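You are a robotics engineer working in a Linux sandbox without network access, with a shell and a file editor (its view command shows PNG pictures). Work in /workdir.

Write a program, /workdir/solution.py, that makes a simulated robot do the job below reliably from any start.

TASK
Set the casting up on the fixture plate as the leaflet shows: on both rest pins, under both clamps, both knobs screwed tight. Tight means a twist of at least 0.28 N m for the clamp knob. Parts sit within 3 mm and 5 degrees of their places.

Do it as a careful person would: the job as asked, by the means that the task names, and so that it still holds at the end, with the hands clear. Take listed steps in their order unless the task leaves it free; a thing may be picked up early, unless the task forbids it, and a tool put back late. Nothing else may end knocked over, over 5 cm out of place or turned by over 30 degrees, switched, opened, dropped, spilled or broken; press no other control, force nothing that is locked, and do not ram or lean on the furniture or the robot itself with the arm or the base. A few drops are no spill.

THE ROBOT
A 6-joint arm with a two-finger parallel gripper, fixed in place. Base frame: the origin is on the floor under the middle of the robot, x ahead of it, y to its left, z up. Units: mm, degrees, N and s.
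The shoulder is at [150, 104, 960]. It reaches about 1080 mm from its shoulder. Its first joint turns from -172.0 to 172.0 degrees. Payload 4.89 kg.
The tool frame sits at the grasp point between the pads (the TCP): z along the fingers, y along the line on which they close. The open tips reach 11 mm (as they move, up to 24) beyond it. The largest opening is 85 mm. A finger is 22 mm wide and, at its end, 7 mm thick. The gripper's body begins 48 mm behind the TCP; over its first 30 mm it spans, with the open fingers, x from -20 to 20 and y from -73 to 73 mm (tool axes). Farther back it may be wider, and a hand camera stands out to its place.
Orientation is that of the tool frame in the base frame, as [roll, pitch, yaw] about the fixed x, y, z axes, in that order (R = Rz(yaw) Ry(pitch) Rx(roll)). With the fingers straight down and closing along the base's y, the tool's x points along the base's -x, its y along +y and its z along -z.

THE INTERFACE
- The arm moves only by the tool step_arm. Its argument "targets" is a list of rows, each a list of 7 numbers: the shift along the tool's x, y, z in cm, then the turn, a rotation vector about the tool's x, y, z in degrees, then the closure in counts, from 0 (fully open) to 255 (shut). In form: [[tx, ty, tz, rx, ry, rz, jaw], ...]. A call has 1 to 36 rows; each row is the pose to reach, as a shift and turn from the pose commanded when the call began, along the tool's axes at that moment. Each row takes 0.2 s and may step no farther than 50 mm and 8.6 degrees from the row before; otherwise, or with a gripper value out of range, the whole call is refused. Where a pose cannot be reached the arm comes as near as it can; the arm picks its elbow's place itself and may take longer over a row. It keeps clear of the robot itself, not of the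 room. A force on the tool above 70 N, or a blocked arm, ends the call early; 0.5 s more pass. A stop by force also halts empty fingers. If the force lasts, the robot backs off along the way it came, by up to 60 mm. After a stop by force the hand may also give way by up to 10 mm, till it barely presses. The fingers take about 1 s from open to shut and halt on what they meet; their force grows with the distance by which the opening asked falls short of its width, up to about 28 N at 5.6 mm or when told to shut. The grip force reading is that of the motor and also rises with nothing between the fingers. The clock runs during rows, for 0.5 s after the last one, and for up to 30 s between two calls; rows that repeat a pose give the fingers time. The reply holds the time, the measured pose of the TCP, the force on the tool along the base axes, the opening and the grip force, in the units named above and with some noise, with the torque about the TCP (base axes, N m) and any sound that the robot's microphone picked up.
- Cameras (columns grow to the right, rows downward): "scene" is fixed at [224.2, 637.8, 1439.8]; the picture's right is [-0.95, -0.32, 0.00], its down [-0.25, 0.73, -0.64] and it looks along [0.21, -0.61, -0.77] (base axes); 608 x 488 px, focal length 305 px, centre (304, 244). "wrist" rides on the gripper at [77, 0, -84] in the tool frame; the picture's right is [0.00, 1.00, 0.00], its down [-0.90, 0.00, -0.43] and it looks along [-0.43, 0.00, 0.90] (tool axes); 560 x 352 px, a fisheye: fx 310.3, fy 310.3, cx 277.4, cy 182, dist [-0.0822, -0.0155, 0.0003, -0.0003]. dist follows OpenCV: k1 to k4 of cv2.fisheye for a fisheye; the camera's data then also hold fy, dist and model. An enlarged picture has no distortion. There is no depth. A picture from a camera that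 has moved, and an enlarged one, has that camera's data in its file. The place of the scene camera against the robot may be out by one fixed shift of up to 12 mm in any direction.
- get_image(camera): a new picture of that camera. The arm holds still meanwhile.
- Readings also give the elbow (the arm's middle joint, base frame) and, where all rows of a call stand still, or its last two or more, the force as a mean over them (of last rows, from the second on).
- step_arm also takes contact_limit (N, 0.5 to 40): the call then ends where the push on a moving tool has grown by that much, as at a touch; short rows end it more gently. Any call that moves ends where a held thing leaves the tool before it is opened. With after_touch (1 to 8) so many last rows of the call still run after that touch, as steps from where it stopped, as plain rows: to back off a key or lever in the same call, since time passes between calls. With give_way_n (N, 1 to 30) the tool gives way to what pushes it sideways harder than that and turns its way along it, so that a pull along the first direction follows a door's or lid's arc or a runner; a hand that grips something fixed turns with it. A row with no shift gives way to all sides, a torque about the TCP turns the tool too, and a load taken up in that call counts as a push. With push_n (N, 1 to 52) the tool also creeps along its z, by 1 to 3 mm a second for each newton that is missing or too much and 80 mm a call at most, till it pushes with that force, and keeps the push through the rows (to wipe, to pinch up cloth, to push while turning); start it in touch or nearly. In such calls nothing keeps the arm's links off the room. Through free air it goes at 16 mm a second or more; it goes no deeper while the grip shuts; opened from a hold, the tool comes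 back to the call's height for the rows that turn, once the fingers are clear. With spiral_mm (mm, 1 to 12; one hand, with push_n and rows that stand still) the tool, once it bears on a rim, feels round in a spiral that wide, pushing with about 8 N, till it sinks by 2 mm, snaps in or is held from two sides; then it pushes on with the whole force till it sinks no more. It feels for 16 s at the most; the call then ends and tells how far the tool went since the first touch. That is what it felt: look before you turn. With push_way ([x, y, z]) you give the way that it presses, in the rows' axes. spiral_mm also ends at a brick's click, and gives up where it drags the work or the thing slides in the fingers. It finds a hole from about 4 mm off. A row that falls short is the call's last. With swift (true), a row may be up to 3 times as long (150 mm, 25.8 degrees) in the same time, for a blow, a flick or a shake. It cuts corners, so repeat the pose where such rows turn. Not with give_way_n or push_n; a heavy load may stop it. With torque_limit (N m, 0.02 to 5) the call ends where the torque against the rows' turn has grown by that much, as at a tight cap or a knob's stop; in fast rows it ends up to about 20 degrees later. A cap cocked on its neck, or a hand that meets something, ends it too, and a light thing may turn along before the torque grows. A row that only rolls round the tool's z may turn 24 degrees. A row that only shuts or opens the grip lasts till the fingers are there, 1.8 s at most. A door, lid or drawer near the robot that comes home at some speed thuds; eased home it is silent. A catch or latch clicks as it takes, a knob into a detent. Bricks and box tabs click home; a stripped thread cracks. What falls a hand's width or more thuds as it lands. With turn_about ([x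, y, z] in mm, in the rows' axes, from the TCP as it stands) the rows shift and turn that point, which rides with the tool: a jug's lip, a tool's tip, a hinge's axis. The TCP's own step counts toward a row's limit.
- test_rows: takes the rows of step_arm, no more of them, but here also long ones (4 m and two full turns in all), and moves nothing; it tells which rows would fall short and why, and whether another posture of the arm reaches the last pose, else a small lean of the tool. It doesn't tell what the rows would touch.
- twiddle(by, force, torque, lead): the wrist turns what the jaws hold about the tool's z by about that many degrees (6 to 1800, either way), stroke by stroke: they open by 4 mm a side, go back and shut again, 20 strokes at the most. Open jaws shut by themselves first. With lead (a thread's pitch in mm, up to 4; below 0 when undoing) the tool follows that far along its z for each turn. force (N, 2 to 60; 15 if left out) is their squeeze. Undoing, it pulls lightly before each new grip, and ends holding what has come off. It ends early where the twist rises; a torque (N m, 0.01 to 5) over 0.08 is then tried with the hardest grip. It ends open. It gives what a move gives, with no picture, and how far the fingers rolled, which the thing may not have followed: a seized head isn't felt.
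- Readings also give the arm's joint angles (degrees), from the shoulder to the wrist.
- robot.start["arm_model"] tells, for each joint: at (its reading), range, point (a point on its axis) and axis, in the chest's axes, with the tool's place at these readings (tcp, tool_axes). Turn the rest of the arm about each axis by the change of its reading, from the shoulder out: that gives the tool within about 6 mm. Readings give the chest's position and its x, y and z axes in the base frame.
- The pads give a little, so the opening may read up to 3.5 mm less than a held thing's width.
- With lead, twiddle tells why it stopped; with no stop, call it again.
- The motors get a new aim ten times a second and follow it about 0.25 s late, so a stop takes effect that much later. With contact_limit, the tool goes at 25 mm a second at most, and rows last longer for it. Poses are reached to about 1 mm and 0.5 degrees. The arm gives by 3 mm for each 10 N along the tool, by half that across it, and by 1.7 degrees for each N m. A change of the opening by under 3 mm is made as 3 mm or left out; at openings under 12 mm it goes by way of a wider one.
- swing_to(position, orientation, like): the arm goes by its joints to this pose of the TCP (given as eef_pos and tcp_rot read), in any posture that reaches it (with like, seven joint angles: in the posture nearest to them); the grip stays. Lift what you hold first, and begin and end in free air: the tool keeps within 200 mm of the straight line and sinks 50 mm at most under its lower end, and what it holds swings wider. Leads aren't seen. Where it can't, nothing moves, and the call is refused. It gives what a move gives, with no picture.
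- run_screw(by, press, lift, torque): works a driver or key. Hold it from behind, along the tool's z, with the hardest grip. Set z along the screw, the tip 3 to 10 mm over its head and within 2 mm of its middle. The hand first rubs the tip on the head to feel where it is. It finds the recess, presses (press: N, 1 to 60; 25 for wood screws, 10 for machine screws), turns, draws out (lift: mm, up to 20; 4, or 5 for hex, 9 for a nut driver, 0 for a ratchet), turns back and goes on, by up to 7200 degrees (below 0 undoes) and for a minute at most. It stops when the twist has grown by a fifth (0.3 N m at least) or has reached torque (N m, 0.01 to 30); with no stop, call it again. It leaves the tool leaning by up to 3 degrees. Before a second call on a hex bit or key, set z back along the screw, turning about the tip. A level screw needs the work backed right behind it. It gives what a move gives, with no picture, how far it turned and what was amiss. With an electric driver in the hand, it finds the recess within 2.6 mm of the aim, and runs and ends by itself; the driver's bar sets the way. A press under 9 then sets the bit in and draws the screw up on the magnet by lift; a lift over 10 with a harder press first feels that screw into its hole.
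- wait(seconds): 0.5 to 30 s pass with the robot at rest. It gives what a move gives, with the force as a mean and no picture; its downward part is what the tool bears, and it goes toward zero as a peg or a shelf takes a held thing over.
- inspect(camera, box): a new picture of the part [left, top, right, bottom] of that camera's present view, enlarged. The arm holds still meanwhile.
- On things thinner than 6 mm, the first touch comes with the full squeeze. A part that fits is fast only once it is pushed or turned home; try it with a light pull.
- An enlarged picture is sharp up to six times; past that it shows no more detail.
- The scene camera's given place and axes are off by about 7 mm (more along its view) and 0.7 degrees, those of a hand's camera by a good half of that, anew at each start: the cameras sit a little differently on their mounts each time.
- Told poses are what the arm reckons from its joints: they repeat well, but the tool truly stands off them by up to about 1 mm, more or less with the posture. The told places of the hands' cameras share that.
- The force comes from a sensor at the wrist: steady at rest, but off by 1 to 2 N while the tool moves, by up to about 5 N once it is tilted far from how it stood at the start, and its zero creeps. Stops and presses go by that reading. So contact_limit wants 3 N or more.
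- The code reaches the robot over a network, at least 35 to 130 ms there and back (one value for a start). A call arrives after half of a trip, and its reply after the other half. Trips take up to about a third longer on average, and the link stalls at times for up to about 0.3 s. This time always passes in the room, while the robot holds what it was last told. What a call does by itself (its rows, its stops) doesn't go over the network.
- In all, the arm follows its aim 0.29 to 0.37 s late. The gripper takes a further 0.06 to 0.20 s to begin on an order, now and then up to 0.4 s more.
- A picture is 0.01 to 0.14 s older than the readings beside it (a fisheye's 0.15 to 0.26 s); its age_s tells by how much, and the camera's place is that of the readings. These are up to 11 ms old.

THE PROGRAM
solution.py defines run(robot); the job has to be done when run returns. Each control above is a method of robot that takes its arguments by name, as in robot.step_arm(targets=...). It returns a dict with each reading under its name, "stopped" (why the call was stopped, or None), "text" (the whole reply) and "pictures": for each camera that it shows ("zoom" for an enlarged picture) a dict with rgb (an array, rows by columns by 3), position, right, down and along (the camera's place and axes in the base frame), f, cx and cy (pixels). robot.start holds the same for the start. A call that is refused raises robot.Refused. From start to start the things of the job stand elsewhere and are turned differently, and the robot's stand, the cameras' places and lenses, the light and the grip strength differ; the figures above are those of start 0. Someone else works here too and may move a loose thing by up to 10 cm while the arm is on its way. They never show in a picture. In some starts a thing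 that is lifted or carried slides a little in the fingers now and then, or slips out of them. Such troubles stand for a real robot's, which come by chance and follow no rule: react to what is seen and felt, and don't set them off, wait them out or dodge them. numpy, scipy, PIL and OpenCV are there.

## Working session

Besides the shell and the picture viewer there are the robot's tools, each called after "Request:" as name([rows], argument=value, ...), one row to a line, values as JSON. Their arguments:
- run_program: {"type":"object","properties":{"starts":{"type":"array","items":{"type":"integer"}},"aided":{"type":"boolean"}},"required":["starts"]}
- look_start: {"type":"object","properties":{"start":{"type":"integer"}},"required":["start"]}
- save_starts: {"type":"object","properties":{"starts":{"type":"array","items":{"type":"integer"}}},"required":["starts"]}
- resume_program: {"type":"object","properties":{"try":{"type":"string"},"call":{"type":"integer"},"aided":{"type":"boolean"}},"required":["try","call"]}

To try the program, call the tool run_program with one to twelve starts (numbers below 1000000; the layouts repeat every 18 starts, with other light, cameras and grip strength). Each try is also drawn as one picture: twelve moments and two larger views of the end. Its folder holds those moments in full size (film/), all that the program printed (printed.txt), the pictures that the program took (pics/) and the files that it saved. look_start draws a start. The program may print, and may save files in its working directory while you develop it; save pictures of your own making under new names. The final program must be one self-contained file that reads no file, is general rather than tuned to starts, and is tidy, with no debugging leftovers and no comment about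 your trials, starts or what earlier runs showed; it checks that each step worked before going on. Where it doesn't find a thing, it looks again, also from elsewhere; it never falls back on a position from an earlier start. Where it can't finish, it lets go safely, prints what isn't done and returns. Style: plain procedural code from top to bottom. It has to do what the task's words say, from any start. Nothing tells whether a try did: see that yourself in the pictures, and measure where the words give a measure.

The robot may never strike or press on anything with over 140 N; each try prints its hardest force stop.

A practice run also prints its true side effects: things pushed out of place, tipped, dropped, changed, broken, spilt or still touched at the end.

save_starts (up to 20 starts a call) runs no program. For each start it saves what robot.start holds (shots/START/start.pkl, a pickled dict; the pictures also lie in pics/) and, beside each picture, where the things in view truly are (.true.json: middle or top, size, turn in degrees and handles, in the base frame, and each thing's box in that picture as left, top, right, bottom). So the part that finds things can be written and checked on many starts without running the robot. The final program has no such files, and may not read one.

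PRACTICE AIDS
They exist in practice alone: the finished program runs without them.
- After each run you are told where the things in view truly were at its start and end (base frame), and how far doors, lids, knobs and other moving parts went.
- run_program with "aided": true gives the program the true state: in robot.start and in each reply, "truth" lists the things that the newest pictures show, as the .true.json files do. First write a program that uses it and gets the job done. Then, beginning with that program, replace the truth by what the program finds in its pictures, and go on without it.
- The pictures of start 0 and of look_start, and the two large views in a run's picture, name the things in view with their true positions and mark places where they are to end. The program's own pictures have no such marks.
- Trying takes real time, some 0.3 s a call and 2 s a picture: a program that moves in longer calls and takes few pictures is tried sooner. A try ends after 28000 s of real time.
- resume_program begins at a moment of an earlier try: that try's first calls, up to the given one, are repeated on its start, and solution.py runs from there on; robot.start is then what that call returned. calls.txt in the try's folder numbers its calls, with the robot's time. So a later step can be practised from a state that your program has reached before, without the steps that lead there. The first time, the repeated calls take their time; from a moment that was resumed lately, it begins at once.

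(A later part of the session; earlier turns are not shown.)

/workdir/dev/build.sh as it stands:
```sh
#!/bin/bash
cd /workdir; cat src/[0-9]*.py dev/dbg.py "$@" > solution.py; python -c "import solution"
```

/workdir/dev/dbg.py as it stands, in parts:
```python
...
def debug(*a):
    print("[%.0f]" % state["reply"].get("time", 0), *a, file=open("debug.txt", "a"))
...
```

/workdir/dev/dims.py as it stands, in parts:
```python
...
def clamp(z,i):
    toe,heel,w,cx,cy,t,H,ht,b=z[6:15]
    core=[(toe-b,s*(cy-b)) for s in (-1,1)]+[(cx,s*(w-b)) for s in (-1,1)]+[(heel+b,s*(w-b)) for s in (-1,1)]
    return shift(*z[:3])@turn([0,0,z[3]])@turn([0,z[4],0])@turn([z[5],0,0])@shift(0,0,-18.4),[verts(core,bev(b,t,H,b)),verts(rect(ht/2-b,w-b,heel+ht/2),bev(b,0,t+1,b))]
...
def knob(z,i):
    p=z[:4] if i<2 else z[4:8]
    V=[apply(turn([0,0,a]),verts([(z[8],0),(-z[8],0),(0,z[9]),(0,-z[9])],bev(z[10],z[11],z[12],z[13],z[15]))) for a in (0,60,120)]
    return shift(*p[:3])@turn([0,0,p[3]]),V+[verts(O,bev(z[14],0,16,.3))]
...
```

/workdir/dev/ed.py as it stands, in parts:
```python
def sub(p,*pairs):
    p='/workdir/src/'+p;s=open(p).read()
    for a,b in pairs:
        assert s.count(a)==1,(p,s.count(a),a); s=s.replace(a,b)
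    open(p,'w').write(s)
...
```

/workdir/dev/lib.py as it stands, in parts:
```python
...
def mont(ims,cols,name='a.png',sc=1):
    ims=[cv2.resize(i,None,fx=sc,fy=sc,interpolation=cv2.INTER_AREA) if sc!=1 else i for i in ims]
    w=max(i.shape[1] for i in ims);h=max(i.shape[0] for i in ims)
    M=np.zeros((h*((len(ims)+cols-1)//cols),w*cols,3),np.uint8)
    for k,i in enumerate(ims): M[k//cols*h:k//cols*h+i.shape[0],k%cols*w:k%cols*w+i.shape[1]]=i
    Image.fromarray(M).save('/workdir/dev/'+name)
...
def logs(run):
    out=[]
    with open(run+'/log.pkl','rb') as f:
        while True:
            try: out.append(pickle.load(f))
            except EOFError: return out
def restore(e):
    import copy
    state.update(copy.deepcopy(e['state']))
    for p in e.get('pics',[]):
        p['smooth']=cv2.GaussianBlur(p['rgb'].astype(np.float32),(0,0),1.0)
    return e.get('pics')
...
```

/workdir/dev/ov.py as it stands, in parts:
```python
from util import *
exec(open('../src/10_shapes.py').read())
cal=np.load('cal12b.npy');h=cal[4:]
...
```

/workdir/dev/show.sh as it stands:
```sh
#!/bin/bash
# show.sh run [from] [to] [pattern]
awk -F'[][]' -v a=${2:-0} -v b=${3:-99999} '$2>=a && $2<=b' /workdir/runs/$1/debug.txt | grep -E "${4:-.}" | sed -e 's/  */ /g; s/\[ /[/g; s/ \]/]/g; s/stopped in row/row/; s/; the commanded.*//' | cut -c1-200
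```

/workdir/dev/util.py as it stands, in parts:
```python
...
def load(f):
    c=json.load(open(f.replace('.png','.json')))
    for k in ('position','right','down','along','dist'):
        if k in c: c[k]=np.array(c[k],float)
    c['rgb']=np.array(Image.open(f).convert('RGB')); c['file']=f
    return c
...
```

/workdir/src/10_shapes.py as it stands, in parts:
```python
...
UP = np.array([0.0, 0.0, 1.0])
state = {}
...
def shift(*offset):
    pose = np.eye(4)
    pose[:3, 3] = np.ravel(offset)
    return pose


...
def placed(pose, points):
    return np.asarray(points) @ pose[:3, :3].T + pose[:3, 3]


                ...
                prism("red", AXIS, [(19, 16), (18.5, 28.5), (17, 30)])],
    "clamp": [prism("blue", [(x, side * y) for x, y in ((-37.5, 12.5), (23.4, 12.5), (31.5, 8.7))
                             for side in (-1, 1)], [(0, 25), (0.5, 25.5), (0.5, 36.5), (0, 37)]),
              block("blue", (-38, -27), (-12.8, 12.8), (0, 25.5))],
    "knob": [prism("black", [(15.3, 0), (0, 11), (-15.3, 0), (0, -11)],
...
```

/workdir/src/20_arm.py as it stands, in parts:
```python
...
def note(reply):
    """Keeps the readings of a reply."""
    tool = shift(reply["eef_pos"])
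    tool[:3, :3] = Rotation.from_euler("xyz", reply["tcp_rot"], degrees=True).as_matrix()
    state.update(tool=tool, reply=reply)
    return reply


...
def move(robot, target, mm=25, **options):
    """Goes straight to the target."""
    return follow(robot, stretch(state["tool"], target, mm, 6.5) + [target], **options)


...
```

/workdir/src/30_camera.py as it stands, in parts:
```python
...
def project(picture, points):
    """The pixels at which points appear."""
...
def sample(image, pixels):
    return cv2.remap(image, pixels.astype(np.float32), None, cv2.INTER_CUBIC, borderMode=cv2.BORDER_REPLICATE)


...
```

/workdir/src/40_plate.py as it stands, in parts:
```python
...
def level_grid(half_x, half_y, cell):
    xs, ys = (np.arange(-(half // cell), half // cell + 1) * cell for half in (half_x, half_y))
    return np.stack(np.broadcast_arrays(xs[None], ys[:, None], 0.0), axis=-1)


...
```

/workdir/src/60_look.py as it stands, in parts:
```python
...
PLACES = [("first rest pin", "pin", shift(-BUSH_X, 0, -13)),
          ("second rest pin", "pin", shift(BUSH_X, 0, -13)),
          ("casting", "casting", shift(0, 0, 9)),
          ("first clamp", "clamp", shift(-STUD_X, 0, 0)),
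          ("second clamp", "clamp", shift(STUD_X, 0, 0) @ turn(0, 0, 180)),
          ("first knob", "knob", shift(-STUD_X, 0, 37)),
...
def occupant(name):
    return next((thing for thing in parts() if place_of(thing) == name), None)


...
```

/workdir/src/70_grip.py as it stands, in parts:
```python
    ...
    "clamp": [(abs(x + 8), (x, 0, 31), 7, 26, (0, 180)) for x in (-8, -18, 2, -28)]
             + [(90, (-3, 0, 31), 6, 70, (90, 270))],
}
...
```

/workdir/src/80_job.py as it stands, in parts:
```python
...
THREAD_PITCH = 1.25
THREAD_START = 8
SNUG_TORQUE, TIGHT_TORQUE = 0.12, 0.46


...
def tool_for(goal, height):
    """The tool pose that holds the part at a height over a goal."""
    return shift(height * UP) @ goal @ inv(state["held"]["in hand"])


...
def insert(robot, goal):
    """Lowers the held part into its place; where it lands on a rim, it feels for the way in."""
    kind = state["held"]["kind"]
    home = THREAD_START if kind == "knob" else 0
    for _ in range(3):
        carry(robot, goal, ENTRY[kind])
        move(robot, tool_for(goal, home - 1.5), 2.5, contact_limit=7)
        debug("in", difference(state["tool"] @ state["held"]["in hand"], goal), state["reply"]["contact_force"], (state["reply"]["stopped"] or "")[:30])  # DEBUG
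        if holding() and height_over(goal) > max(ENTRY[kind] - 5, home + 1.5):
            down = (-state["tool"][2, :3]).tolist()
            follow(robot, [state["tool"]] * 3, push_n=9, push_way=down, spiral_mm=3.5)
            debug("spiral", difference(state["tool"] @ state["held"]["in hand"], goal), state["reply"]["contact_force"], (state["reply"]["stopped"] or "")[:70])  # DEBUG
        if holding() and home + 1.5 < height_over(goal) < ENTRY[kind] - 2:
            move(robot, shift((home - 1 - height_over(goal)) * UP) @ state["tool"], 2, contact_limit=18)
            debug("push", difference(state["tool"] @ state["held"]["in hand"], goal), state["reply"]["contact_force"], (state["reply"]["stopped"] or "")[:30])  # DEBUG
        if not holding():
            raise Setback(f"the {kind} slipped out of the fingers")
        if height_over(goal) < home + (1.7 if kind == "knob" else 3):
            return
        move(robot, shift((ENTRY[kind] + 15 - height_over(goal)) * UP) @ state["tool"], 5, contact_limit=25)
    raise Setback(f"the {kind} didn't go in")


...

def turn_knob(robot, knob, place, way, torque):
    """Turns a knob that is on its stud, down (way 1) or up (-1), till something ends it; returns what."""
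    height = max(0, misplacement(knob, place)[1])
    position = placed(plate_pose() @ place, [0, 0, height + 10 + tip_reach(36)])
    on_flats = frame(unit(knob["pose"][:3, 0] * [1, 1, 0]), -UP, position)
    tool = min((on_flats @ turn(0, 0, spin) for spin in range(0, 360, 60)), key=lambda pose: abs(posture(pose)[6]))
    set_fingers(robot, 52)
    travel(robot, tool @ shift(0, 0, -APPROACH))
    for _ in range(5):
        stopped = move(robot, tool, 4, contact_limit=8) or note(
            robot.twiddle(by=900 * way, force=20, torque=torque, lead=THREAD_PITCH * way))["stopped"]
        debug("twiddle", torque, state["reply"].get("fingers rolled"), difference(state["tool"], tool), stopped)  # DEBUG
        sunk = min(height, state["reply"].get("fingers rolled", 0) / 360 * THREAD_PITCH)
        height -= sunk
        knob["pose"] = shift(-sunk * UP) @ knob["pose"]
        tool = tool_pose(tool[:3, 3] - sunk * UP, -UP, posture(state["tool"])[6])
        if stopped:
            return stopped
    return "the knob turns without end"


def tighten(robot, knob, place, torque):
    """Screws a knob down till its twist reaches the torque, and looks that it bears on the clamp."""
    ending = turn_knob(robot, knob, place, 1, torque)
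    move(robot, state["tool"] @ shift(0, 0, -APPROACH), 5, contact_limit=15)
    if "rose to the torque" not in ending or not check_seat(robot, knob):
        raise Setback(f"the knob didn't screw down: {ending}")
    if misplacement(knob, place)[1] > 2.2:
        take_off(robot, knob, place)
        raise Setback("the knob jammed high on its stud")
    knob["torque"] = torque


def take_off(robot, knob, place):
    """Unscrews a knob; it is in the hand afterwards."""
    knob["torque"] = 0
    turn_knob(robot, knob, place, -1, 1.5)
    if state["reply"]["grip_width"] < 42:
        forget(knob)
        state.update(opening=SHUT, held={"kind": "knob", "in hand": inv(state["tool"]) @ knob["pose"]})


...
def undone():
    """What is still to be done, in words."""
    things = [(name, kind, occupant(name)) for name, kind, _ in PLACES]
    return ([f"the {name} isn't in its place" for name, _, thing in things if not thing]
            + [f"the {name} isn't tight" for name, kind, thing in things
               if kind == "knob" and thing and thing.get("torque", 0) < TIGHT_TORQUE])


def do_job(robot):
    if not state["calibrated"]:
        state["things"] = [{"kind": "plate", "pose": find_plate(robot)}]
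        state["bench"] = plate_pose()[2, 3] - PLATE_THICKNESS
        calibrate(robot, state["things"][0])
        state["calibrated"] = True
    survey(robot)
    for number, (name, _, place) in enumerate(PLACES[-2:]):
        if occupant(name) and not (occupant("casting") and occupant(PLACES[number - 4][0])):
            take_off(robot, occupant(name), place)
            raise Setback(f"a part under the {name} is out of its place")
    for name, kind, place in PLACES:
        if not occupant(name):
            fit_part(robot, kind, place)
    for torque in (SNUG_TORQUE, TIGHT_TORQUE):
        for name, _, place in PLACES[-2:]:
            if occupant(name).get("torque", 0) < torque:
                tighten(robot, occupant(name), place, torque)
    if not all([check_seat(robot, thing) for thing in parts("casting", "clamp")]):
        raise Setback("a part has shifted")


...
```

```bash
cd /workdir && for r in runs/013_*; do b=$(basename $r); echo == $b; dev/show.sh $b 0 9999 | grep -B2 -A2 -E "spiral|\] push" ; done; python - <<'E'
import pickle,glob,numpy as np
for r in sorted(glob.glob('/workdir/runs/01[13]_*/log.pkl')):
    f=open(r,'rb'); ff=[];tq=[]
    while True:
        try:e=pickle.load(f)
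        except EOFError:break
        ff.append(e['state']['reply']['finger_force'])
        if not e['state']['held']: tq.append(e['state']['reply']['torque'][2])
    print(r,max(ff),np.std(tq))
E
```

```text
== 013_start0
== 013_start10
[460] in hand clamp [1.04 -0.18 2.09 -0.01 1.52 0.19] 0.68 0.98 err [-1.04 -0.75 2.12] tilt 0.1/2 err [-0.5 -0.54 -0.05] tilt 1.7/2
[464] in [-0.34 -0.1 20.72 0.28 0.06 0.19] [0.3, -0.1, -2.4] row 9: the force on
[472] spiral [-1.74 -1.57 -0.78 0.48 0.07 -0.11] [0.2, 1.1, -2.3] row 3: it sank and bears again, or is held from two sides; 
[485] seat clamp first clamp 0.98 [2.05 -0.55 0.22] err [0.03 -0.21 0.01] tilt 0.2/0 [3, 105, 0.7, -4.3] 2
[485] plan clamp drawback 77 width 26 leans 33 33 rooms [7.09 60.] [6 38] to [55. -218. -31.] 23
== 013_start11
== 013_start14
== 013_start2
== 013_start3
== 013_start6
[299] in hand clamp [0.82 0.11 3.25 0.02 -1.14 -0.04] 0.28 0.65 err [-2.41 2.59 5.83] tilt 0.2/7 err [-1.66 1.67 2.63] tilt 1.3/7
[304] in [-0.48 0.59 6.44 0.13 0.07 -0.1] [-0.1, 1.0, -2.7] row 15: the force o
[305] push [-0.3 1.1 5.55 0.48 0.43 -0.1] [-0.3, 1.0, -2.4] row 5: the force on
[308] in hand clamp [2.76 0.25 2.67 0.01 5.53 -0.02] 0.66 0.92 err [-1.73 2.32 2.3] tilt 0.6/6 err [-1.18 1.43 -0.7] tilt 4.9/6
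[310] in hand clamp [0.13 -0.14 -0.1 -0.01 0.12 0.01] 0.99 0.99 err [-1.32 0.92 -0.5] tilt 0.3/2 err [-1.15 0.95 -0.41] tilt 0.4/2
== 013_start7
[274] in hand clamp [0.44 -0.19 0.3 0.01 -0.16 -0.08] 0.94 0.96 err [-0.84 0.06 -0.53] tilt 0.1/0 err [-0.35 0.25 -0.82] tilt 0.2/0
[278] in [-0.44 -0.07 20.28 -0.1 0.15 -0.14] [-0.3, -0.2, -2.0] row 9: the force on
[298] spiral [-0.48 0.1 -0.8 -0.08 -0.65 2.16] [1.2, -2.7, 6.9] 
[317] seat clamp first clamp 0.94 [0.92 -0.5 2.1] err [0.11 0.43 -0.62] tilt 0.4/0 [50, -91, 2.2, -26.8] 3
[317] plan clamp drawback 8 width 26 leans 0 0 rooms [6 38] [6 38] to [75. -0. 0.] 0
/workdir/runs/011_start10/log.pkl 23.1 0.02513873351752259
/workdir/runs/011_start11/log.pkl 31.1 0.03939670895365211
/workdir/runs/011_start2/log.pkl 22.2 0.013626554233465439
/workdir/runs/011_start4/log.pkl 40.3 0.024968730444297725
/workdir/runs/013_start0/log.pkl 28.2 0.03750031548452113
/workdir/runs/013_start10/log.pkl 23.7 0.039584259248429975
/workdir/runs/013_start11/log.pkl 31.3 0.02522393533095593
/workdir/runs/013_start14/log.pkl 27.3 0.01439092649665402
/workdir/runs/013_start2/log.pkl 22.5 0.01598816130063579
/workdir/runs/013_start3/log.pkl 41.2 0.019379255804998177
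/workdir/runs/013_start6/log.pkl 39.0 0.03533323506275642
/workdir/runs/013_start7/log.pkl 44.2 0.020080393975772045
```

```bash
cd /workdir/dev && cat v_tag.py lib.py && python v_tag.py seated clamp 013_start10 013_start7
```

```text
from lib import *
tag=sys.argv[1];kinds=sys.argv[2].split(',');ims=[]
for r in sys.argv[3:]:
    for e in logs('/workdir/runs/'+r):
        if e['tag']==tag and (kinds==['all'] or (e.get('thing') or {}).get('kind','none') in kinds):
            for p in restore(e): ims.append(txt(draw(p,[(e['thing']['kind'],e['thing']['pose'])] if e.get('thing') else []),r[9:]+' t%d'%e['state']['reply']['time']))
print(len(ims));mont(ims[:24],4 if len(ims)<13 else 6,sc=.75 if len(ims)<13 else .5)
import glob,pickle,json,sys,time
from PIL import Image
for _f in sorted(glob.glob('/workdir/src/[0-9]*.py')): exec(compile(open(_f).read(),_f,'exec'))
np.set_printoptions(precision=2,suppress=True,linewidth=200)
debug=print
def mont(ims,cols,name='a.png',sc=1):
    ims=[cv2.resize(i,None,fx=sc,fy=sc,interpolation=cv2.INTER_AREA) if sc!=1 else i for i in ims]
    w=max(i.shape[1] for i in ims);h=max(i.shape[0] for i in ims)
    M=np.zeros((h*((len(ims)+cols-1)//cols),w*cols,3),np.uint8)
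    for k,i in enumerate(ims): M[k//cols*h:k//cols*h+i.shape[0],k%cols*w:k%cols*w+i.shape[1]]=i
    Image.fromarray(M).save('/workdir/dev/'+name)
def txt(im,t,at=(5,22),s=.7): cv2.putText(im,str(t),tuple(int(a) for a in at),0,s,(255,255,0),2 if s>.55 else 1);return im
def draw(pic,items,gamma=.7):
    im=(255*(pic['rgb']/255)**gamma).astype(np.uint8)
    for k,T in items:
        for p in SHAPES[k]:
            uv=project(pic,placed(T,p['corners']))
            if abs(uv).max()<2500: cv2.polylines(im,[cv2.convexHull((uv*16).astype(np.int32))],True,(0,255,0),1,cv2.LINE_AA,4)
    return im
state.update(shoulder=np.array([60,0,960.]),bench=745,mount=np.eye(4),held=None,things=[])
def logs(run):
    out=[]
    with open(run+'/log.pkl','rb') as f:
        while True:
            try: out.append(pickle.load(f))
            except EOFError: return out
def restore(e):
    import copy
    state.update(copy.deepcopy(e['state']))
    for p in e.get('pics',[]):
        p['smooth']=cv2.GaussianBlur(p['rgb'].astype(np.float32),(0,0),1.0)
    return e.get('pics')
RUNS=sorted(glob.glob('/workdir/runs/00[67]_*'))
KIND={'bearing casting':'casting','rest pin':'pin','heel clamp':'clamp','clamp knob':'knob','leaflet':'leaflet'}
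MID={'casting':[0,0,15],'pin':[0,0,17],'clamp':[-3,0,18.5],'knob':[0,0,13.5],'leaflet':[0,96.5,133]}
def tpose(t):
    k=KIND[t['name']]
    return k,shift(t['centre'])@turn(0,0,t['yaw']+(180 if k=='clamp' else 0))@turn(0,t['tilt'],0)@shift(-np.array(MID[k]))
def wood_of(pics,plate):
    X,Y=np.meshgrid(np.arange(-350,350,10.),np.arange(-200,150,10.));g=placed(plate,np.stack([X,Y,0*X-20],-1))
    return np.median(np.concatenate([sample(chroma(p)[0].copy(),project(p,g))[in_frame(p,project(p,g))] for p in pics]),0)
def err(k,P,T):
    d=placed(P,MID[k])-placed(T,MID[k]);a=angle(P[:3,2],T[:3,2]) if k!='pin' else angle(P[:3,2],UP)-angle(T[:3,2],UP);x=inv(T)@P;y=np.degrees(np.arctan2(x[1,0],x[0,0]));per={'pin':1e-6,'knob':60,'casting':180,'clamp':360,'leaflet':360}[k]
    return np.r_[d,a,(y+per/2)%per-per/2]
16
```

View /workdir/dev/a.png

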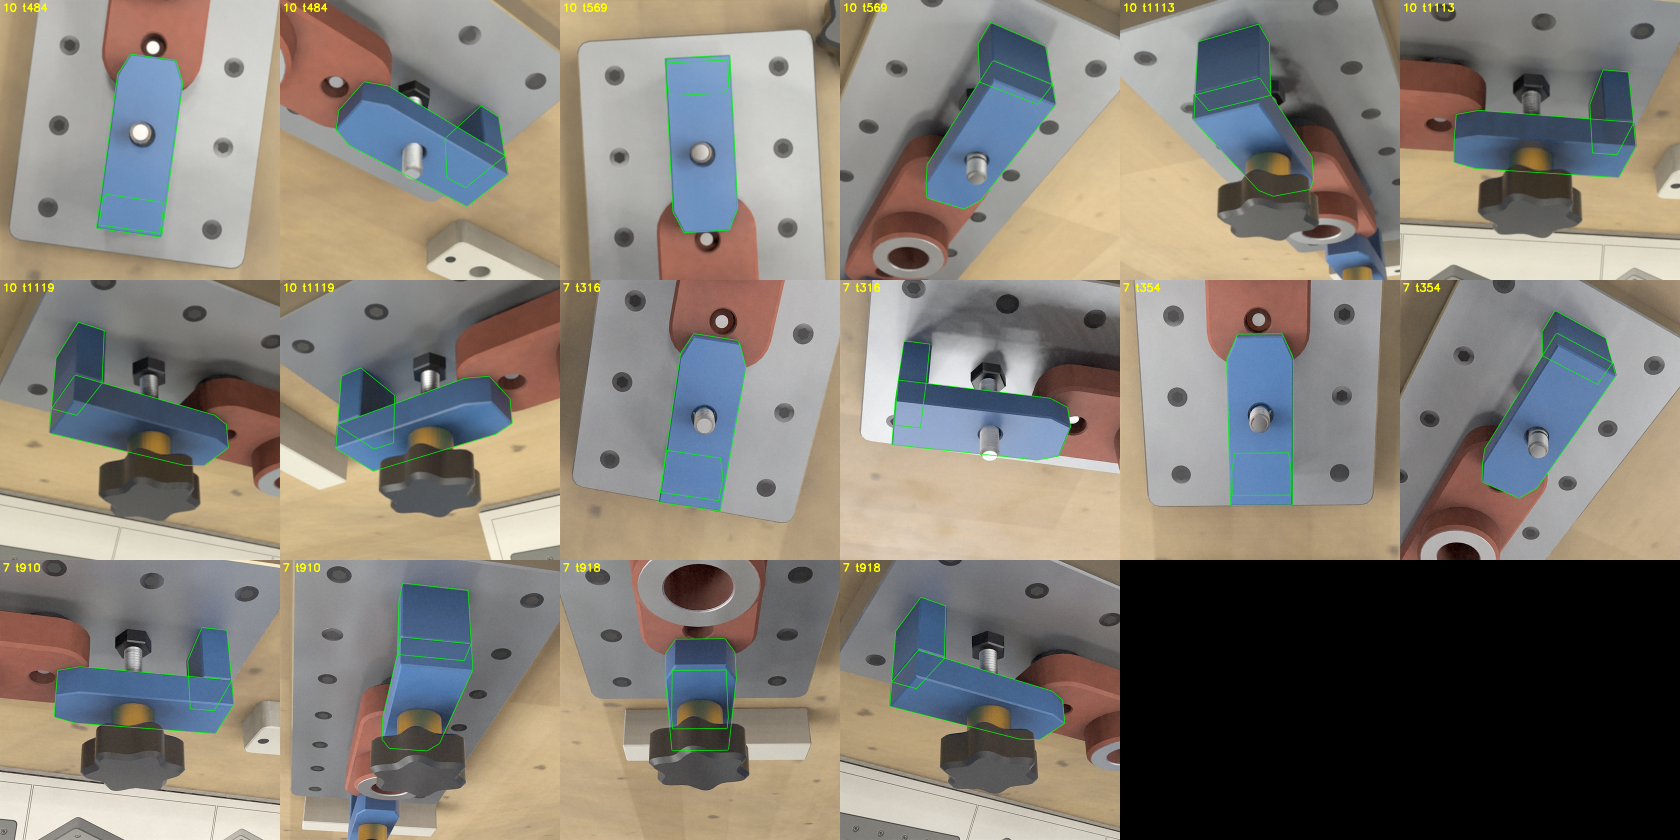

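```bash
cd /workdir/dev && cat > t_hole.py <<'E'
from lib import *
ims=[];res=[]
ways=np.linspace(0,2*np.pi,32,endpoint=False);ring=np.c_[np.cos(ways),np.sin(ways),np.zeros(32)]
for r in sorted(glob.glob('/workdir/runs/013_*')):
    for e in logs(r):
        if e['tag'] in('examine',) and (e.get('thing') or {}).get('kind')=='clamp':
            for p in restore(e):
                T=e['thing']['pose']
                g=level_grid(45,18,.2)+[0,0,37]
                im=np.clip(sample(p['rgb'].astype(np.float32),project(p,placed(T,g))),0,255).astype(np.uint8)
                cv2.circle(im,(im.shape[1]//2,im.shape[0]//2),27,(0,255,0),1)
                ims.append(im)
                radii=5.5+np.arange(-2,2,.05)
                v=sample(p['smooth'],project(p,placed(T,[0,0,37]+ring[:,None]*radii[:,None]))).sum(2)
                rim=radii[np.gradient(cv2.blur(v,(7,1)),axis=1).argmax(1)]
                c=np.linalg.lstsq(ring+UP,rim,rcond=None)[0]
                res.append([*c,np.std((ring+UP)@c-rim)])
res=np.array(res);print(res[res[:,3]<.25]);print(np.median(res[res[:,3]<.25],0))
mont(ims[:16],4,sc=.8)
E
python t_hole.py
```

```text
[[ 0.8   0.06  5.03  0.21]
 [ 0.72 -0.35  4.59  0.16]
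 [-0.79 -0.05  4.4   0.07]
 [ 0.71 -0.37  4.63  0.16]
 [-0.12 -0.06  4.48  0.16]
 [ 0.57 -0.36  4.62  0.16]
 [ 0.22  0.08  4.45  0.1 ]
 [ 0.39 -0.31  4.63  0.22]
 [ 0.76  0.33  4.55  0.2 ]
 [ 1.06  0.09  4.93  0.18]
 [ 0.54 -0.16  4.61  0.14]
 [ 0.61  0.38  4.61  0.23]
 [ 1.13  0.06  4.9   0.22]
 [ 0.67 -0.15  4.59  0.15]
 [ 0.72  0.05  4.46  0.16]
 [ 0.55 -0.34  4.63  0.16]
 [ 0.09 -0.34  4.78  0.2 ]
 [ 1.01  0.4   4.78  0.24]
 [ 0.28  0.44  4.57  0.18]
 [-0.21 -0.22  4.48  0.07]
 [ 1.14  0.4   4.68  0.18]
 [ 0.54 -0.42  4.6   0.15]
 [-0.73 -0.09  4.45  0.08]
 [ 0.76 -0.17  4.71  0.19]
 [ 0.99 -0.18  5.    0.1 ]
 [ 1.1   0.05  4.89  0.21]
 [ 0.67 -0.38  4.59  0.19]
 [ 0.4   0.39  4.58  0.14]
 [ 1.09 -0.24  4.97  0.21]
 [ 0.96  0.08  4.58  0.15]
 [ 0.73  0.27  4.76  0.2 ]
 [ 0.41 -0.42  4.62  0.24]
 [ 0.11  0.06  4.47  0.08]
 [ 0.67  0.37  4.56  0.04]
 [ 0.8   0.48  4.68  0.15]
 [ 0.66  0.13  4.81  0.23]]
[ 0.67 -0.    4.61  0.16]
```

View /workdir/dev/a.png

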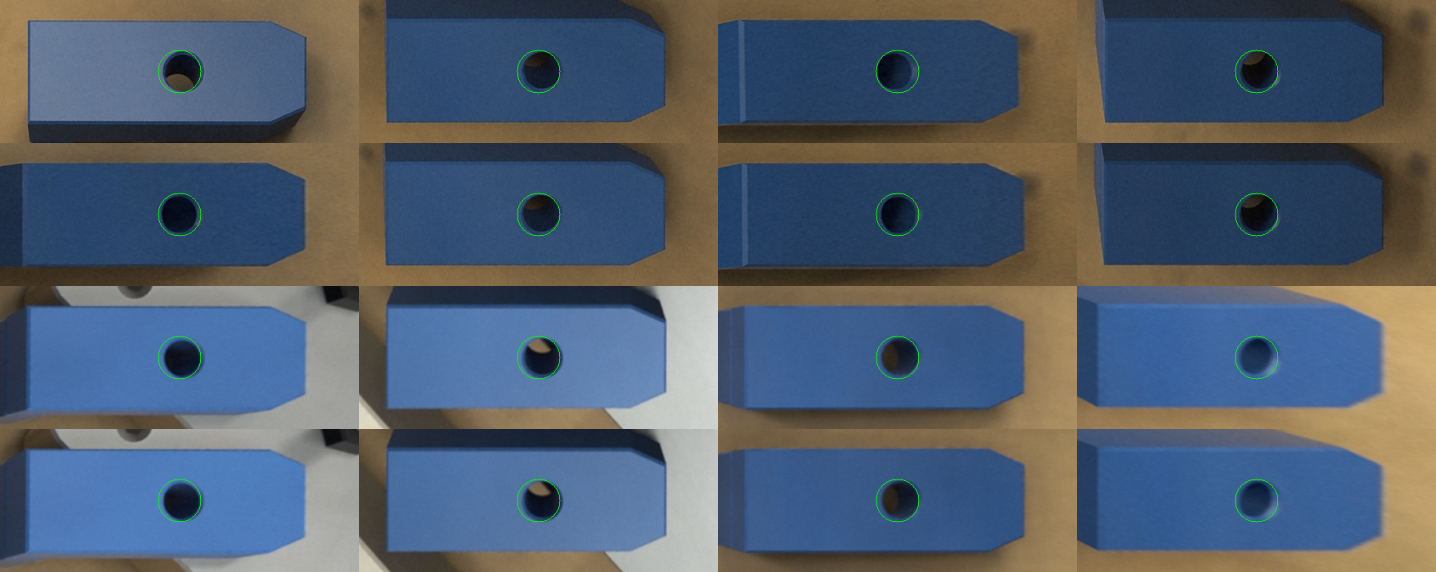

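```bash
cd /workdir/dev && cat ed.py && python - <<'E'
from ed import *
sub('10_shapes.py',("((-37.5, 12.5), (23.4, 12.5), (31.5, 8.7))","((-38, 12.5), (22.9, 12.5), (31, 8.7))"),("(-38, -27), (-12.8","(-38.5, -27.5), (-12.8"))
sub('70_grip.py',("(90, (-3, 0, 31), 6","(90, (-3.5, 0, 31), 6"))
sub('80_job.py',
("SNUG_TORQUE, TIGHT_TORQUE = 0.12, 0.46\n",
'''
# Both knobs go through each stage in turn, so that neither tips the casting. A stage lists the
# twist asked in each of its attempts. The wrist stops at the peaks of a twist, so the stages
# end well over 0.28 N m; the last one asks less each time that the fingers slip round.
TIGHTENING = [(0.12,) * 6, (0.42,) * 4, (0.72, 0.62, 0.52, 0.45)]
UNDOING = (1.5,) * 5
'''),
('''            debug("spiral",''','''            found = (state["tool"] @ state["held"]["in hand"] - goal)[:3, 3]
            move(robot, shift(found) @ tool_for(goal, 0), 2, contact_limit=7)
            debug("spiral",'''),
("def turn_knob(robot, knob, place, way, torque):","def turn_knob(robot, knob, place, way, torques):"),
('''    for _ in range(5):
        stopped = move(robot, tool, 4, contact_limit=8) or note(
            robot.twiddle(by=900 * way, force=20''','''    for torque in torques:
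        degrees = min(900, 200 + 360 * height / THREAD_PITCH) if way > 0 else -900
        stopped = move(robot, tool, 4, contact_limit=8) or note(
            robot.twiddle(by=degrees, force=20'''),
('''def tighten(robot, knob, place, torque):
    """Screws a knob down till its twist reaches the torque, and looks that it bears on the clamp."""
    ending = turn_knob(robot, knob, place, 1, torque)''','''def tighten(robot, knob, place):
    """Screws a knob down by one more stage, and looks that it bears on the clamp."""
    stage = knob.get("stages done", 0)
    ending = turn_knob(robot, knob, place, 1, TIGHTENING[stage])'''),
('''    knob["torque"] = torque
''','''    knob["stages done"] = stage + 1
'''),
('''    knob["torque"] = 0
    turn_knob(robot, knob, place, -1, 1.5)''','''    knob["stages done"] = 0
    turn_knob(robot, knob, place, -1, UNDOING)'''),
('''thing.get("torque", 0) < TIGHT_TORQUE''','''thing.get("stages done", 0) < len(TIGHTENING)'''),
('''    for torque in (SNUG_TORQUE, TIGHT_TORQUE):
        for name, _, place in PLACES[-2:]:
            if occupant(name).get("torque", 0) < torque:
                tighten(robot, occupant(name), place, torque)''','''    for stage in range(len(TIGHTENING)):
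        for name, _, place in PLACES[-2:]:
            if occupant(name).get("stages done", 0) == stage:
                tighten(robot, occupant(name), place)'''),
)
E
sed -i 's/\[-3,0,18.5\]/[-3.5,0,18.5]/' dbg.py lib.py
grep -il -E "thud|crack|sound" ../runs/013_*/calls.txt; grep -ih -E "thud|crack|sound|left the" ../runs/01[13]_*/calls.txt | head -5 | cut -c1-300; head -5 ../runs/013_start2/calls.txt | cut -c1-200; python - <<'E'
import pickle
f=open('/workdir/runs/013_start2/log.pkl','rb')
e=pickle.load(f);print(e['state']['reply'].keys());print(e['state']['reply']['text'])
E
```

```text
def sub(p,*pairs):
    p='/workdir/src/'+p;s=open(p).read()
    for a,b in pairs:
        assert s.count(a)==1,(p,s.count(a),a); s=s.replace(a,b)
    open(p,'w').write(s)
def between(p,a,b,new):
    p='/workdir/src/'+p;s=open(p).read()
    i=s.index(a);j=s.index(b,i) if b else len(s)
    open(p,'w').write(s[:i]+new+s[j:])
1 0.1 s get_image
2 3.2 s step_arm
3 4.3 s wait
4 4.4 s inspect
5 7.8 s step_arm
dict_keys(['stopped', 'text', 'time', 'eef_pos', 'tcp_rot', 'contact_force', 'mean force', 'torque', 'grip_width', 'finger_force', 'joint angles', 'elbow', "joints allow a turn about the tool's z of", 'chest position', 'chest axes', 'truth', 'pictures'])
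time: 24.9
eef_pos: [656.5, 280.7, 935.6]
tcp_rot: [179.9, -15.2, 70.3]
contact_force: [-0.3, 1.0, 1.0]
mean force: [-0.28, 0.95, 0.82]
torque: [-0.21, -0.02, -0.01]
grip_width: 85.1
finger_force: 0.1
joint angles: [8.5, 22.5, 0.0, 97.6, 127.5, 76.6, 119.1]
elbow: [219.9, 31.1, 1352.9]
joints allow a turn about the tool's z of: [50.0, -290.0]
chest position: [-0.1, 0.1, 960.0]
chest axes: [[1.0, 0.0, 0.0], [0.0, 1.0, 0.0], [0.0, 0.0, 1.0]]
```

```bash
cd /workdir/dev && cat >> dbg.py <<'E'
_note = note
_USUAL = {'stopped', 'text', 'time', 'eef_pos', 'tcp_rot', 'contact_force', 'mean force', 'torque', 'grip_width', 'finger_force', 'joint angles', 'elbow', "joints allow a turn about the tool's z of", 'chest position', 'chest axes', 'truth', 'pictures', 'fingers rolled', 'strokes', 'arm_model'}
def note(reply):
    _note(reply)
    odd = {k: v for k, v in reply.items() if k not in _USUAL}
    if odd: debug("MISCH odd", str(odd)[:200])
    return reply
E
./build.sh
```

```text
(no output)
```

Request:
run_program(starts=[37,40,41,44,45,46,47,48,49,51,52,53], aided=true)

```text
start 37: the program ran to its end; ended at 989 s after 296 calls; force stops 0; side effects: none; picture: runs/015_start37/film.png
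truly, at the start (base frame, mm): bearing casting middle [49.0, 771.0, 746.0], turned 4.0 degrees; rest pin middle [-65.0, 588.0, 748.0], turned -163.0 degrees; heel clamp middle [358.0, 805.0, 739.0], turned -158.0 degrees; rest pin middle [97.0, 717.0, 748.0], turned 106.0 degrees; heel clamp middle [463.0, 531.0, 739.0], turned 128.0 degrees; clamp knob middle [149.0, 565.0, 744.0], turned -89.0 degrees; clamp knob middle [216.0, 797.0, 744.0], turned -62.0 degrees
truly, at the end (base frame, mm): bearing casting middle [108.0, 650.0, 775.0], turned 10.0 degrees; heel clamp middle [30.0, 637.0, 769.0], turned -170.0 degrees; rest pin middle [145.0, 657.0, 755.0], turned 11.0 degrees; heel clamp middle [184.0, 664.0, 769.0], turned 9.0 degrees; clamp knob middle [34.0, 637.0, 801.0], turned -23.0 degrees; clamp knob middle [181.0, 664.0, 801.0], turned 14.0 degrees; leaflet middle [10.0, 920.0, 863.0], turned 13.0 degrees
The casting is clamped and both knobs are tight.

start 40: the program ran to its end; ended at 1088 s after 337 calls; force stops 0; side effects: none; picture: runs/015_start40/film.png
truly, at the start (base frame, mm): bearing casting middle [294.0, 765.0, 764.0], turned 124.0 degrees; rest pin middle [327.0, 500.0, 766.0], turned -51.0 degrees; heel clamp middle [794.0, 457.0, 757.0], turned -105.0 degrees; rest pin middle [585.0, 475.0, 761.0], turned -17.0 degrees; heel clamp middle [684.0, 363.0, 768.0], turned 3.0 degrees; clamp knob middle [627.0, 443.0, 763.0], turned -1.0 degrees; clamp knob middle [519.0, 526.0, 763.0], turned -119.0 degrees
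truly, at the end (base frame, mm): bearing casting middle [480.0, 434.0, 793.0], turned -42.0 degrees; heel clamp middle [539.0, 382.0, 788.0], turned -42.0 degrees; rest pin middle [509.0, 409.0, 773.0], turned -102.0 degrees; heel clamp middle [422.0, 486.0, 788.0], turned 138.0 degrees; clamp knob middle [424.0, 484.0, 820.0], turned 100.0 degrees; clamp knob middle [536.0, 384.0, 820.0], turned -71.0 degrees; leaflet middle [619.0, 662.0, 882.0], turned -42.0 degrees
The casting is clamped and both knobs are tight.

start 41: the program ran to its end; ended at 1016 s after 295 calls; force stops 0; side effects: none; picture: runs/015_start41/film.png
truly, at the start (base frame, mm): bearing casting middle [-11.0, 544.0, 759.0], turned -88.0 degrees; rest pin middle [-23.0, 679.0, 761.0], turned 138.0 degrees; heel clamp middle [500.0, 607.0, 752.0], turned 57.0 degrees; rest pin middle [290.0, 477.0, 761.0], turned -1.0 degrees; heel clamp middle [512.0, 709.0, 752.0], turned 56.0 degrees; clamp knob middle [408.0, 459.0, 757.0], turned 167.0 degrees; clamp knob middle [288.0, 533.0, 757.0], turned -77.0 degrees
truly, at the end (base frame, mm): bearing casting middle [248.0, 636.0, 788.0], turned -176.0 degrees; rest pin middle [286.0, 638.0, 768.0], turned 95.0 degrees; heel clamp middle [170.0, 630.0, 782.0], turned -176.0 degrees; heel clamp middle [326.0, 641.0, 782.0], turned 3.0 degrees; clamp knob middle [323.0, 640.0, 814.0], turned -115.0 degrees; clamp knob middle [173.0, 631.0, 814.0], turned 3.0 degrees; leaflet middle [337.0, 921.0, 876.0], turned 19.0 degrees
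The casting is clamped and both knobs are tight.

start 44: the program ran to its end; ended at 975 s after 290 calls; force stops 0; side effects: none; picture: runs/015_start44/film.png
truly, at the start (base frame, mm): bearing casting middle [66.0, 735.0, 754.0], turned -170.0 degrees; rest pin middle [-146.0, 798.0, 756.0], turned -83.0 degrees; heel clamp middle [310.0, 438.0, 747.0], turned 97.0 degrees; rest pin middle [205.0, 498.0, 756.0], turned 113.0 degrees; heel clamp middle [414.0, 642.0, 747.0], turned -134.0 degrees; clamp knob middle [264.0, 736.0, 753.0], turned 162.0 degrees; clamp knob middle [194.0, 770.0, 753.0], turned 87.0 degrees
truly, at the end (base frame, mm): bearing casting middle [161.0, 630.0, 783.0], turned -175.0 degrees; rest pin middle [199.0, 633.0, 763.0], turned -122.0 degrees; heel clamp middle [239.0, 637.0, 778.0], turned 5.0 degrees; heel clamp middle [83.0, 623.0, 778.0], turned -175.0 degrees; clamp knob middle [86.0, 623.0, 810.0], turned -144.0 degrees; clamp knob middle [236.0, 636.0, 810.0], turned 117.0 degrees; leaflet middle [109.0, 910.0, 872.0], turned 6.0 degrees
The casting is clamped and both knobs are tight.

start 45: the program ran to its end; ended at 991 s after 292 calls; force stops 0; side effects: none; picture: runs/015_start45/film.png
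truly, at the start (base frame, mm): bearing casting middle [619.0, -339.0, 763.0], turned -72.0 degrees; rest pin middle [644.0, -535.0, 765.0], turned 62.0 degrees; heel clamp middle [385.0, -670.0, 767.0], turned 23.0 degrees; rest pin middle [580.0, -488.0, 765.0], turned -96.0 degrees; heel clamp middle [335.0, -830.0, 756.0], turned -173.0 degrees; clamp knob middle [515.0, -598.0, 762.0], turned 69.0 degrees; clamp knob middle [308.0, -711.0, 762.0], turned 48.0 degrees
truly, at the end (base frame, mm): bearing casting middle [477.0, -481.0, 792.0], turned -134.0 degrees; rest pin middle [451.0, -508.0, 772.0], turned 17.0 degrees; heel clamp middle [532.0, -425.0, 787.0], turned 46.0 degrees; heel clamp middle [422.0, -537.0, 787.0], turned -134.0 degrees; clamp knob middle [425.0, -535.0, 819.0], turned 137.0 degrees; clamp knob middle [529.0, -427.0, 819.0], turned 122.0 degrees; leaflet middle [740.0, -656.0, 881.0], turned -130.0 degrees
The casting is clamped and both knobs are tight.

start 46: the program ran to its end; ended at 1078 s after 336 calls; force stops 0; side effects: none; picture: runs/015_start46/film.png
truly, at the start (base frame, mm): bearing casting middle [28.0, 612.0, 752.0], turned 163.0 degrees; rest pin middle [260.0, 783.0, 754.0], turned -95.0 degrees; heel clamp middle [644.0, 836.0, 745.0], turned 178.0 degrees; rest pin middle [369.0, 729.0, 749.0], turned 115.0 degrees; heel clamp middle [493.0, 680.0, 753.0], turned 46.0 degrees; clamp knob middle [396.0, 790.0, 750.0], turned 3.0 degrees; clamp knob middle [496.0, 582.0, 750.0], turned 105.0 degrees
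truly, at the end (base frame, mm): bearing casting middle [364.0, 652.0, 781.0], turned 2.0 degrees; heel clamp middle [442.0, 656.0, 775.0], turned 2.0 degrees; heel clamp middle [286.0, 648.0, 775.0], turned -177.0 degrees; clamp knob middle [439.0, 656.0, 807.0], turned 66.0 degrees; clamp knob middle [289.0, 649.0, 807.0], turned 115.0 degrees; leaflet middle [297.0, 946.0, 869.0], turned 1.0 degrees
The casting is clamped and both knobs are tight.

start 47: the program ran to its end; ended at 1094 s after 336 calls; force stops 0; side effects: none; picture: runs/015_start47/film.png
truly, at the start (base frame, mm): bearing casting middle [275.0, 468.0, 748.0], turned 59.0 degrees; rest pin middle [535.0, 650.0, 750.0], turned 119.0 degrees; heel clamp middle [838.0, 556.0, 741.0], turned 160.0 degrees; rest pin middle [239.0, 855.0, 750.0], turned -164.0 degrees; heel clamp middle [410.0, 604.0, 749.0], turned 93.0 degrees; clamp knob middle [712.0, 557.0, 746.0], turned -49.0 degrees; clamp knob middle [603.0, 439.0, 746.0], turned 161.0 degrees
truly, at the end (base frame, mm): bearing casting middle [426.0, 562.0, 777.0], turned -13.0 degrees; heel clamp middle [503.0, 545.0, 771.0], turned -13.0 degrees; heel clamp middle [350.0, 580.0, 771.0], turned 167.0 degrees; clamp knob middle [499.0, 546.0, 803.0], turned 47.0 degrees; clamp knob middle [353.0, 580.0, 803.0], turned -132.0 degrees; leaflet middle [573.0, 826.0, 866.0], turned -11.0 degrees
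The casting is clamped and both knobs are tight.

start 48: the program ran to its end; ended at 975 s after 290 calls; force stops 0; side effects: none; picture: runs/015_start48/film.png
truly, at the start (base frame, mm): bearing casting middle [445.0, 695.0, 758.0], turned 171.0 degrees; rest pin middle [474.0, 443.0, 760.0], turned -172.0 degrees; heel clamp middle [413.0, 458.0, 751.0], turned 119.0 degrees; rest pin middle [689.0, 648.0, 760.0], turned -113.0 degrees; heel clamp middle [547.0, 239.0, 751.0], turned 119.0 degrees; clamp knob middle [703.0, 495.0, 756.0], turned -164.0 degrees; clamp knob middle [868.0, 307.0, 756.0], turned -114.0 degrees
truly, at the end (base frame, mm): bearing casting middle [557.0, 541.0, 787.0], turned -85.0 degrees; heel clamp middle [563.0, 464.0, 781.0], turned -85.0 degrees; rest pin middle [560.0, 504.0, 767.0], turned -75.0 degrees; heel clamp middle [551.0, 620.0, 781.0], turned 94.0 degrees; clamp knob middle [551.0, 617.0, 813.0], turned -74.0 degrees; clamp knob middle [562.0, 467.0, 813.0], turned -19.0 degrees; leaflet middle [866.0, 596.0, 875.0], turned -90.0 degrees
The casting is clamped and both knobs are tight.

start 49: the program ran to its end; ended at 1385 s after 608 calls; force stops 0; side effects: none; picture: runs/015_start49/film.png
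truly, at the start (base frame, mm): bearing casting middle [18.0, 622.0, 759.0], turned 169.0 degrees; rest pin middle [71.0, 724.0, 761.0], turned 122.0 degrees; heel clamp middle [211.0, 738.0, 760.0], turned 51.0 degrees; rest pin middle [131.0, 543.0, 761.0], turned -179.0 degrees; heel clamp middle [389.0, 766.0, 752.0], turned 14.0 degrees; clamp knob middle [473.0, 528.0, 757.0], turned -22.0 degrees; clamp knob middle [290.0, 767.0, 757.0], turned -165.0 degrees
truly, at the end (base frame, mm): bearing casting middle [227.0, 665.0, 788.0], turned 5.0 degrees; rest pin middle [265.0, 668.0, 768.0], turned -12.0 degrees; heel clamp middle [134.0, 777.0, 762.0], turned 59.0 degrees; rest pin middle [190.0, 662.0, 768.0], turned 143.0 degrees; heel clamp middle [150.0, 658.0, 782.0], turned -175.0 degrees; clamp knob middle [473.0, 528.0, 757.0], turned -22.0 degrees; clamp knob middle [290.0, 767.0, 757.0], turned -165.0 degrees; leaflet middle [104.0, 916.0, 876.0], turned -4.0 degrees
Setback: the casting is no longer where it was
Setback: stopped in row 4: the held thing left the tool; the commanded pose is now the measured one
Setback: the hand can't get at the clamp
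Setback: the hand can't get at the clamp
Setback: the hand can't get at the clamp
Setback: the hand can't get at the clamp
Setback: the hand can't get at the clamp
Setback: the hand can't get at the clamp
Setback: the hand can't get at the clamp
Setback: the hand can't get at the clamp
Setback: the hand can't get at the clamp
Setback: the hand can't get at the clamp
Setback: the hand can't get at the clamp
Setback: the hand can't get at the clamp
Not done: the second clamp isn't in its place; the first knob isn't in its place; the second knob isn't in its place

start 51: the program ran to its end; ended at 1083 s after 339 calls; force stops 0; side effects: none; picture: runs/015_start51/film.png
truly, at the start (base frame, mm): bearing casting middle [357.0, 571.0, 762.0], turned 126.0 degrees; rest pin middle [351.0, 452.0, 764.0], turned -137.0 degrees; heel clamp middle [502.0, 282.0, 755.0], turned -165.0 degrees; rest pin middle [468.0, 726.0, 764.0], turned -58.0 degrees; heel clamp middle [822.0, 290.0, 755.0], turned -178.0 degrees; clamp knob middle [643.0, 557.0, 761.0], turned 25.0 degrees; clamp knob middle [739.0, 520.0, 761.0], turned 34.0 degrees
truly, at the end (base frame, mm): bearing casting middle [582.0, 455.0, 791.0], turned -31.0 degrees; heel clamp middle [514.0, 496.0, 786.0], turned 149.0 degrees; rest pin middle [614.0, 436.0, 771.0], turned -121.0 degrees; heel clamp middle [648.0, 415.0, 786.0], turned -31.0 degrees; clamp knob middle [646.0, 418.0, 818.0], turned 85.0 degrees; clamp knob middle [517.0, 494.0, 818.0], turned 122.0 degrees; leaflet middle [767.0, 673.0, 880.0], turned -32.0 degrees
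Setback: the casting is no longer where it was
The casting is clamped and both knobs are tight.

start 52: the program ran to its end; ended at 1287 s after 405 calls; force stops 0; side effects: none; picture: runs/015_start52/film.png
truly, at the start (base frame, mm): bearing casting middle [362.0, 572.0, 746.0], turned 156.0 degrees; rest pin middle [465.0, 397.0, 748.0], turned 2.0 degrees; heel clamp middle [691.0, 191.0, 748.0], turned -61.0 degrees; rest pin middle [438.0, 309.0, 748.0], turned -135.0 degrees; heel clamp middle [485.0, 172.0, 739.0], turned 28.0 degrees; clamp knob middle [972.0, 174.0, 745.0], turned 143.0 degrees; clamp knob middle [724.0, 335.0, 745.0], turned 47.0 degrees
truly, at the end (base frame, mm): bearing casting middle [606.0, 279.0, 775.0], turned 138.0 degrees; heel clamp middle [664.0, 227.0, 770.0], turned -42.0 degrees; rest pin middle [634.0, 253.0, 755.0], turned 179.0 degrees; heel clamp middle [547.0, 331.0, 770.0], turned 138.0 degrees; clamp knob middle [662.0, 229.0, 802.0], turned -160.0 degrees; clamp knob middle [550.0, 329.0, 802.0], turned 143.0 degrees; leaflet middle [845.0, 488.0, 864.0], turned -51.0 degrees
Setback: stopped in row 8: the held thing left the tool; the commanded pose is now the measured one
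The casting is clamped and both knobs are tight.

start 53: the program ran to its end; ended at 970 s after 288 calls; force stops 0; side effects: none; picture: runs/015_start53/film.png
truly, at the start (base frame, mm): bearing casting middle [266.0, 533.0, 748.0], turned -48.0 degrees; rest pin middle [443.0, 396.0, 750.0], turned 20.0 degrees; heel clamp middle [775.0, 391.0, 741.0], turned -117.0 degrees; rest pin middle [685.0, 477.0, 750.0], turned -5.0 degrees; heel clamp middle [858.0, 263.0, 741.0], turned 83.0 degrees; clamp knob middle [687.0, 185.0, 747.0], turned -121.0 degrees; clamp knob middle [500.0, 209.0, 747.0], turned 139.0 degrees
truly, at the end (base frame, mm): bearing casting middle [578.0, 342.0, 777.0], turned 147.0 degrees; heel clamp middle [644.0, 300.0, 772.0], turned -33.0 degrees; rest pin middle [610.0, 321.0, 757.0], turned -38.0 degrees; heel clamp middle [511.0, 385.0, 772.0], turned 147.0 degrees; clamp knob middle [515.0, 383.0, 804.0], turned -100.0 degrees; clamp knob middle [641.0, 302.0, 804.0], turned -151.0 degrees; leaflet middle [735.0, 614.0, 866.0], turned -35.0 degrees
The casting is clamped and both knobs are tight.
```

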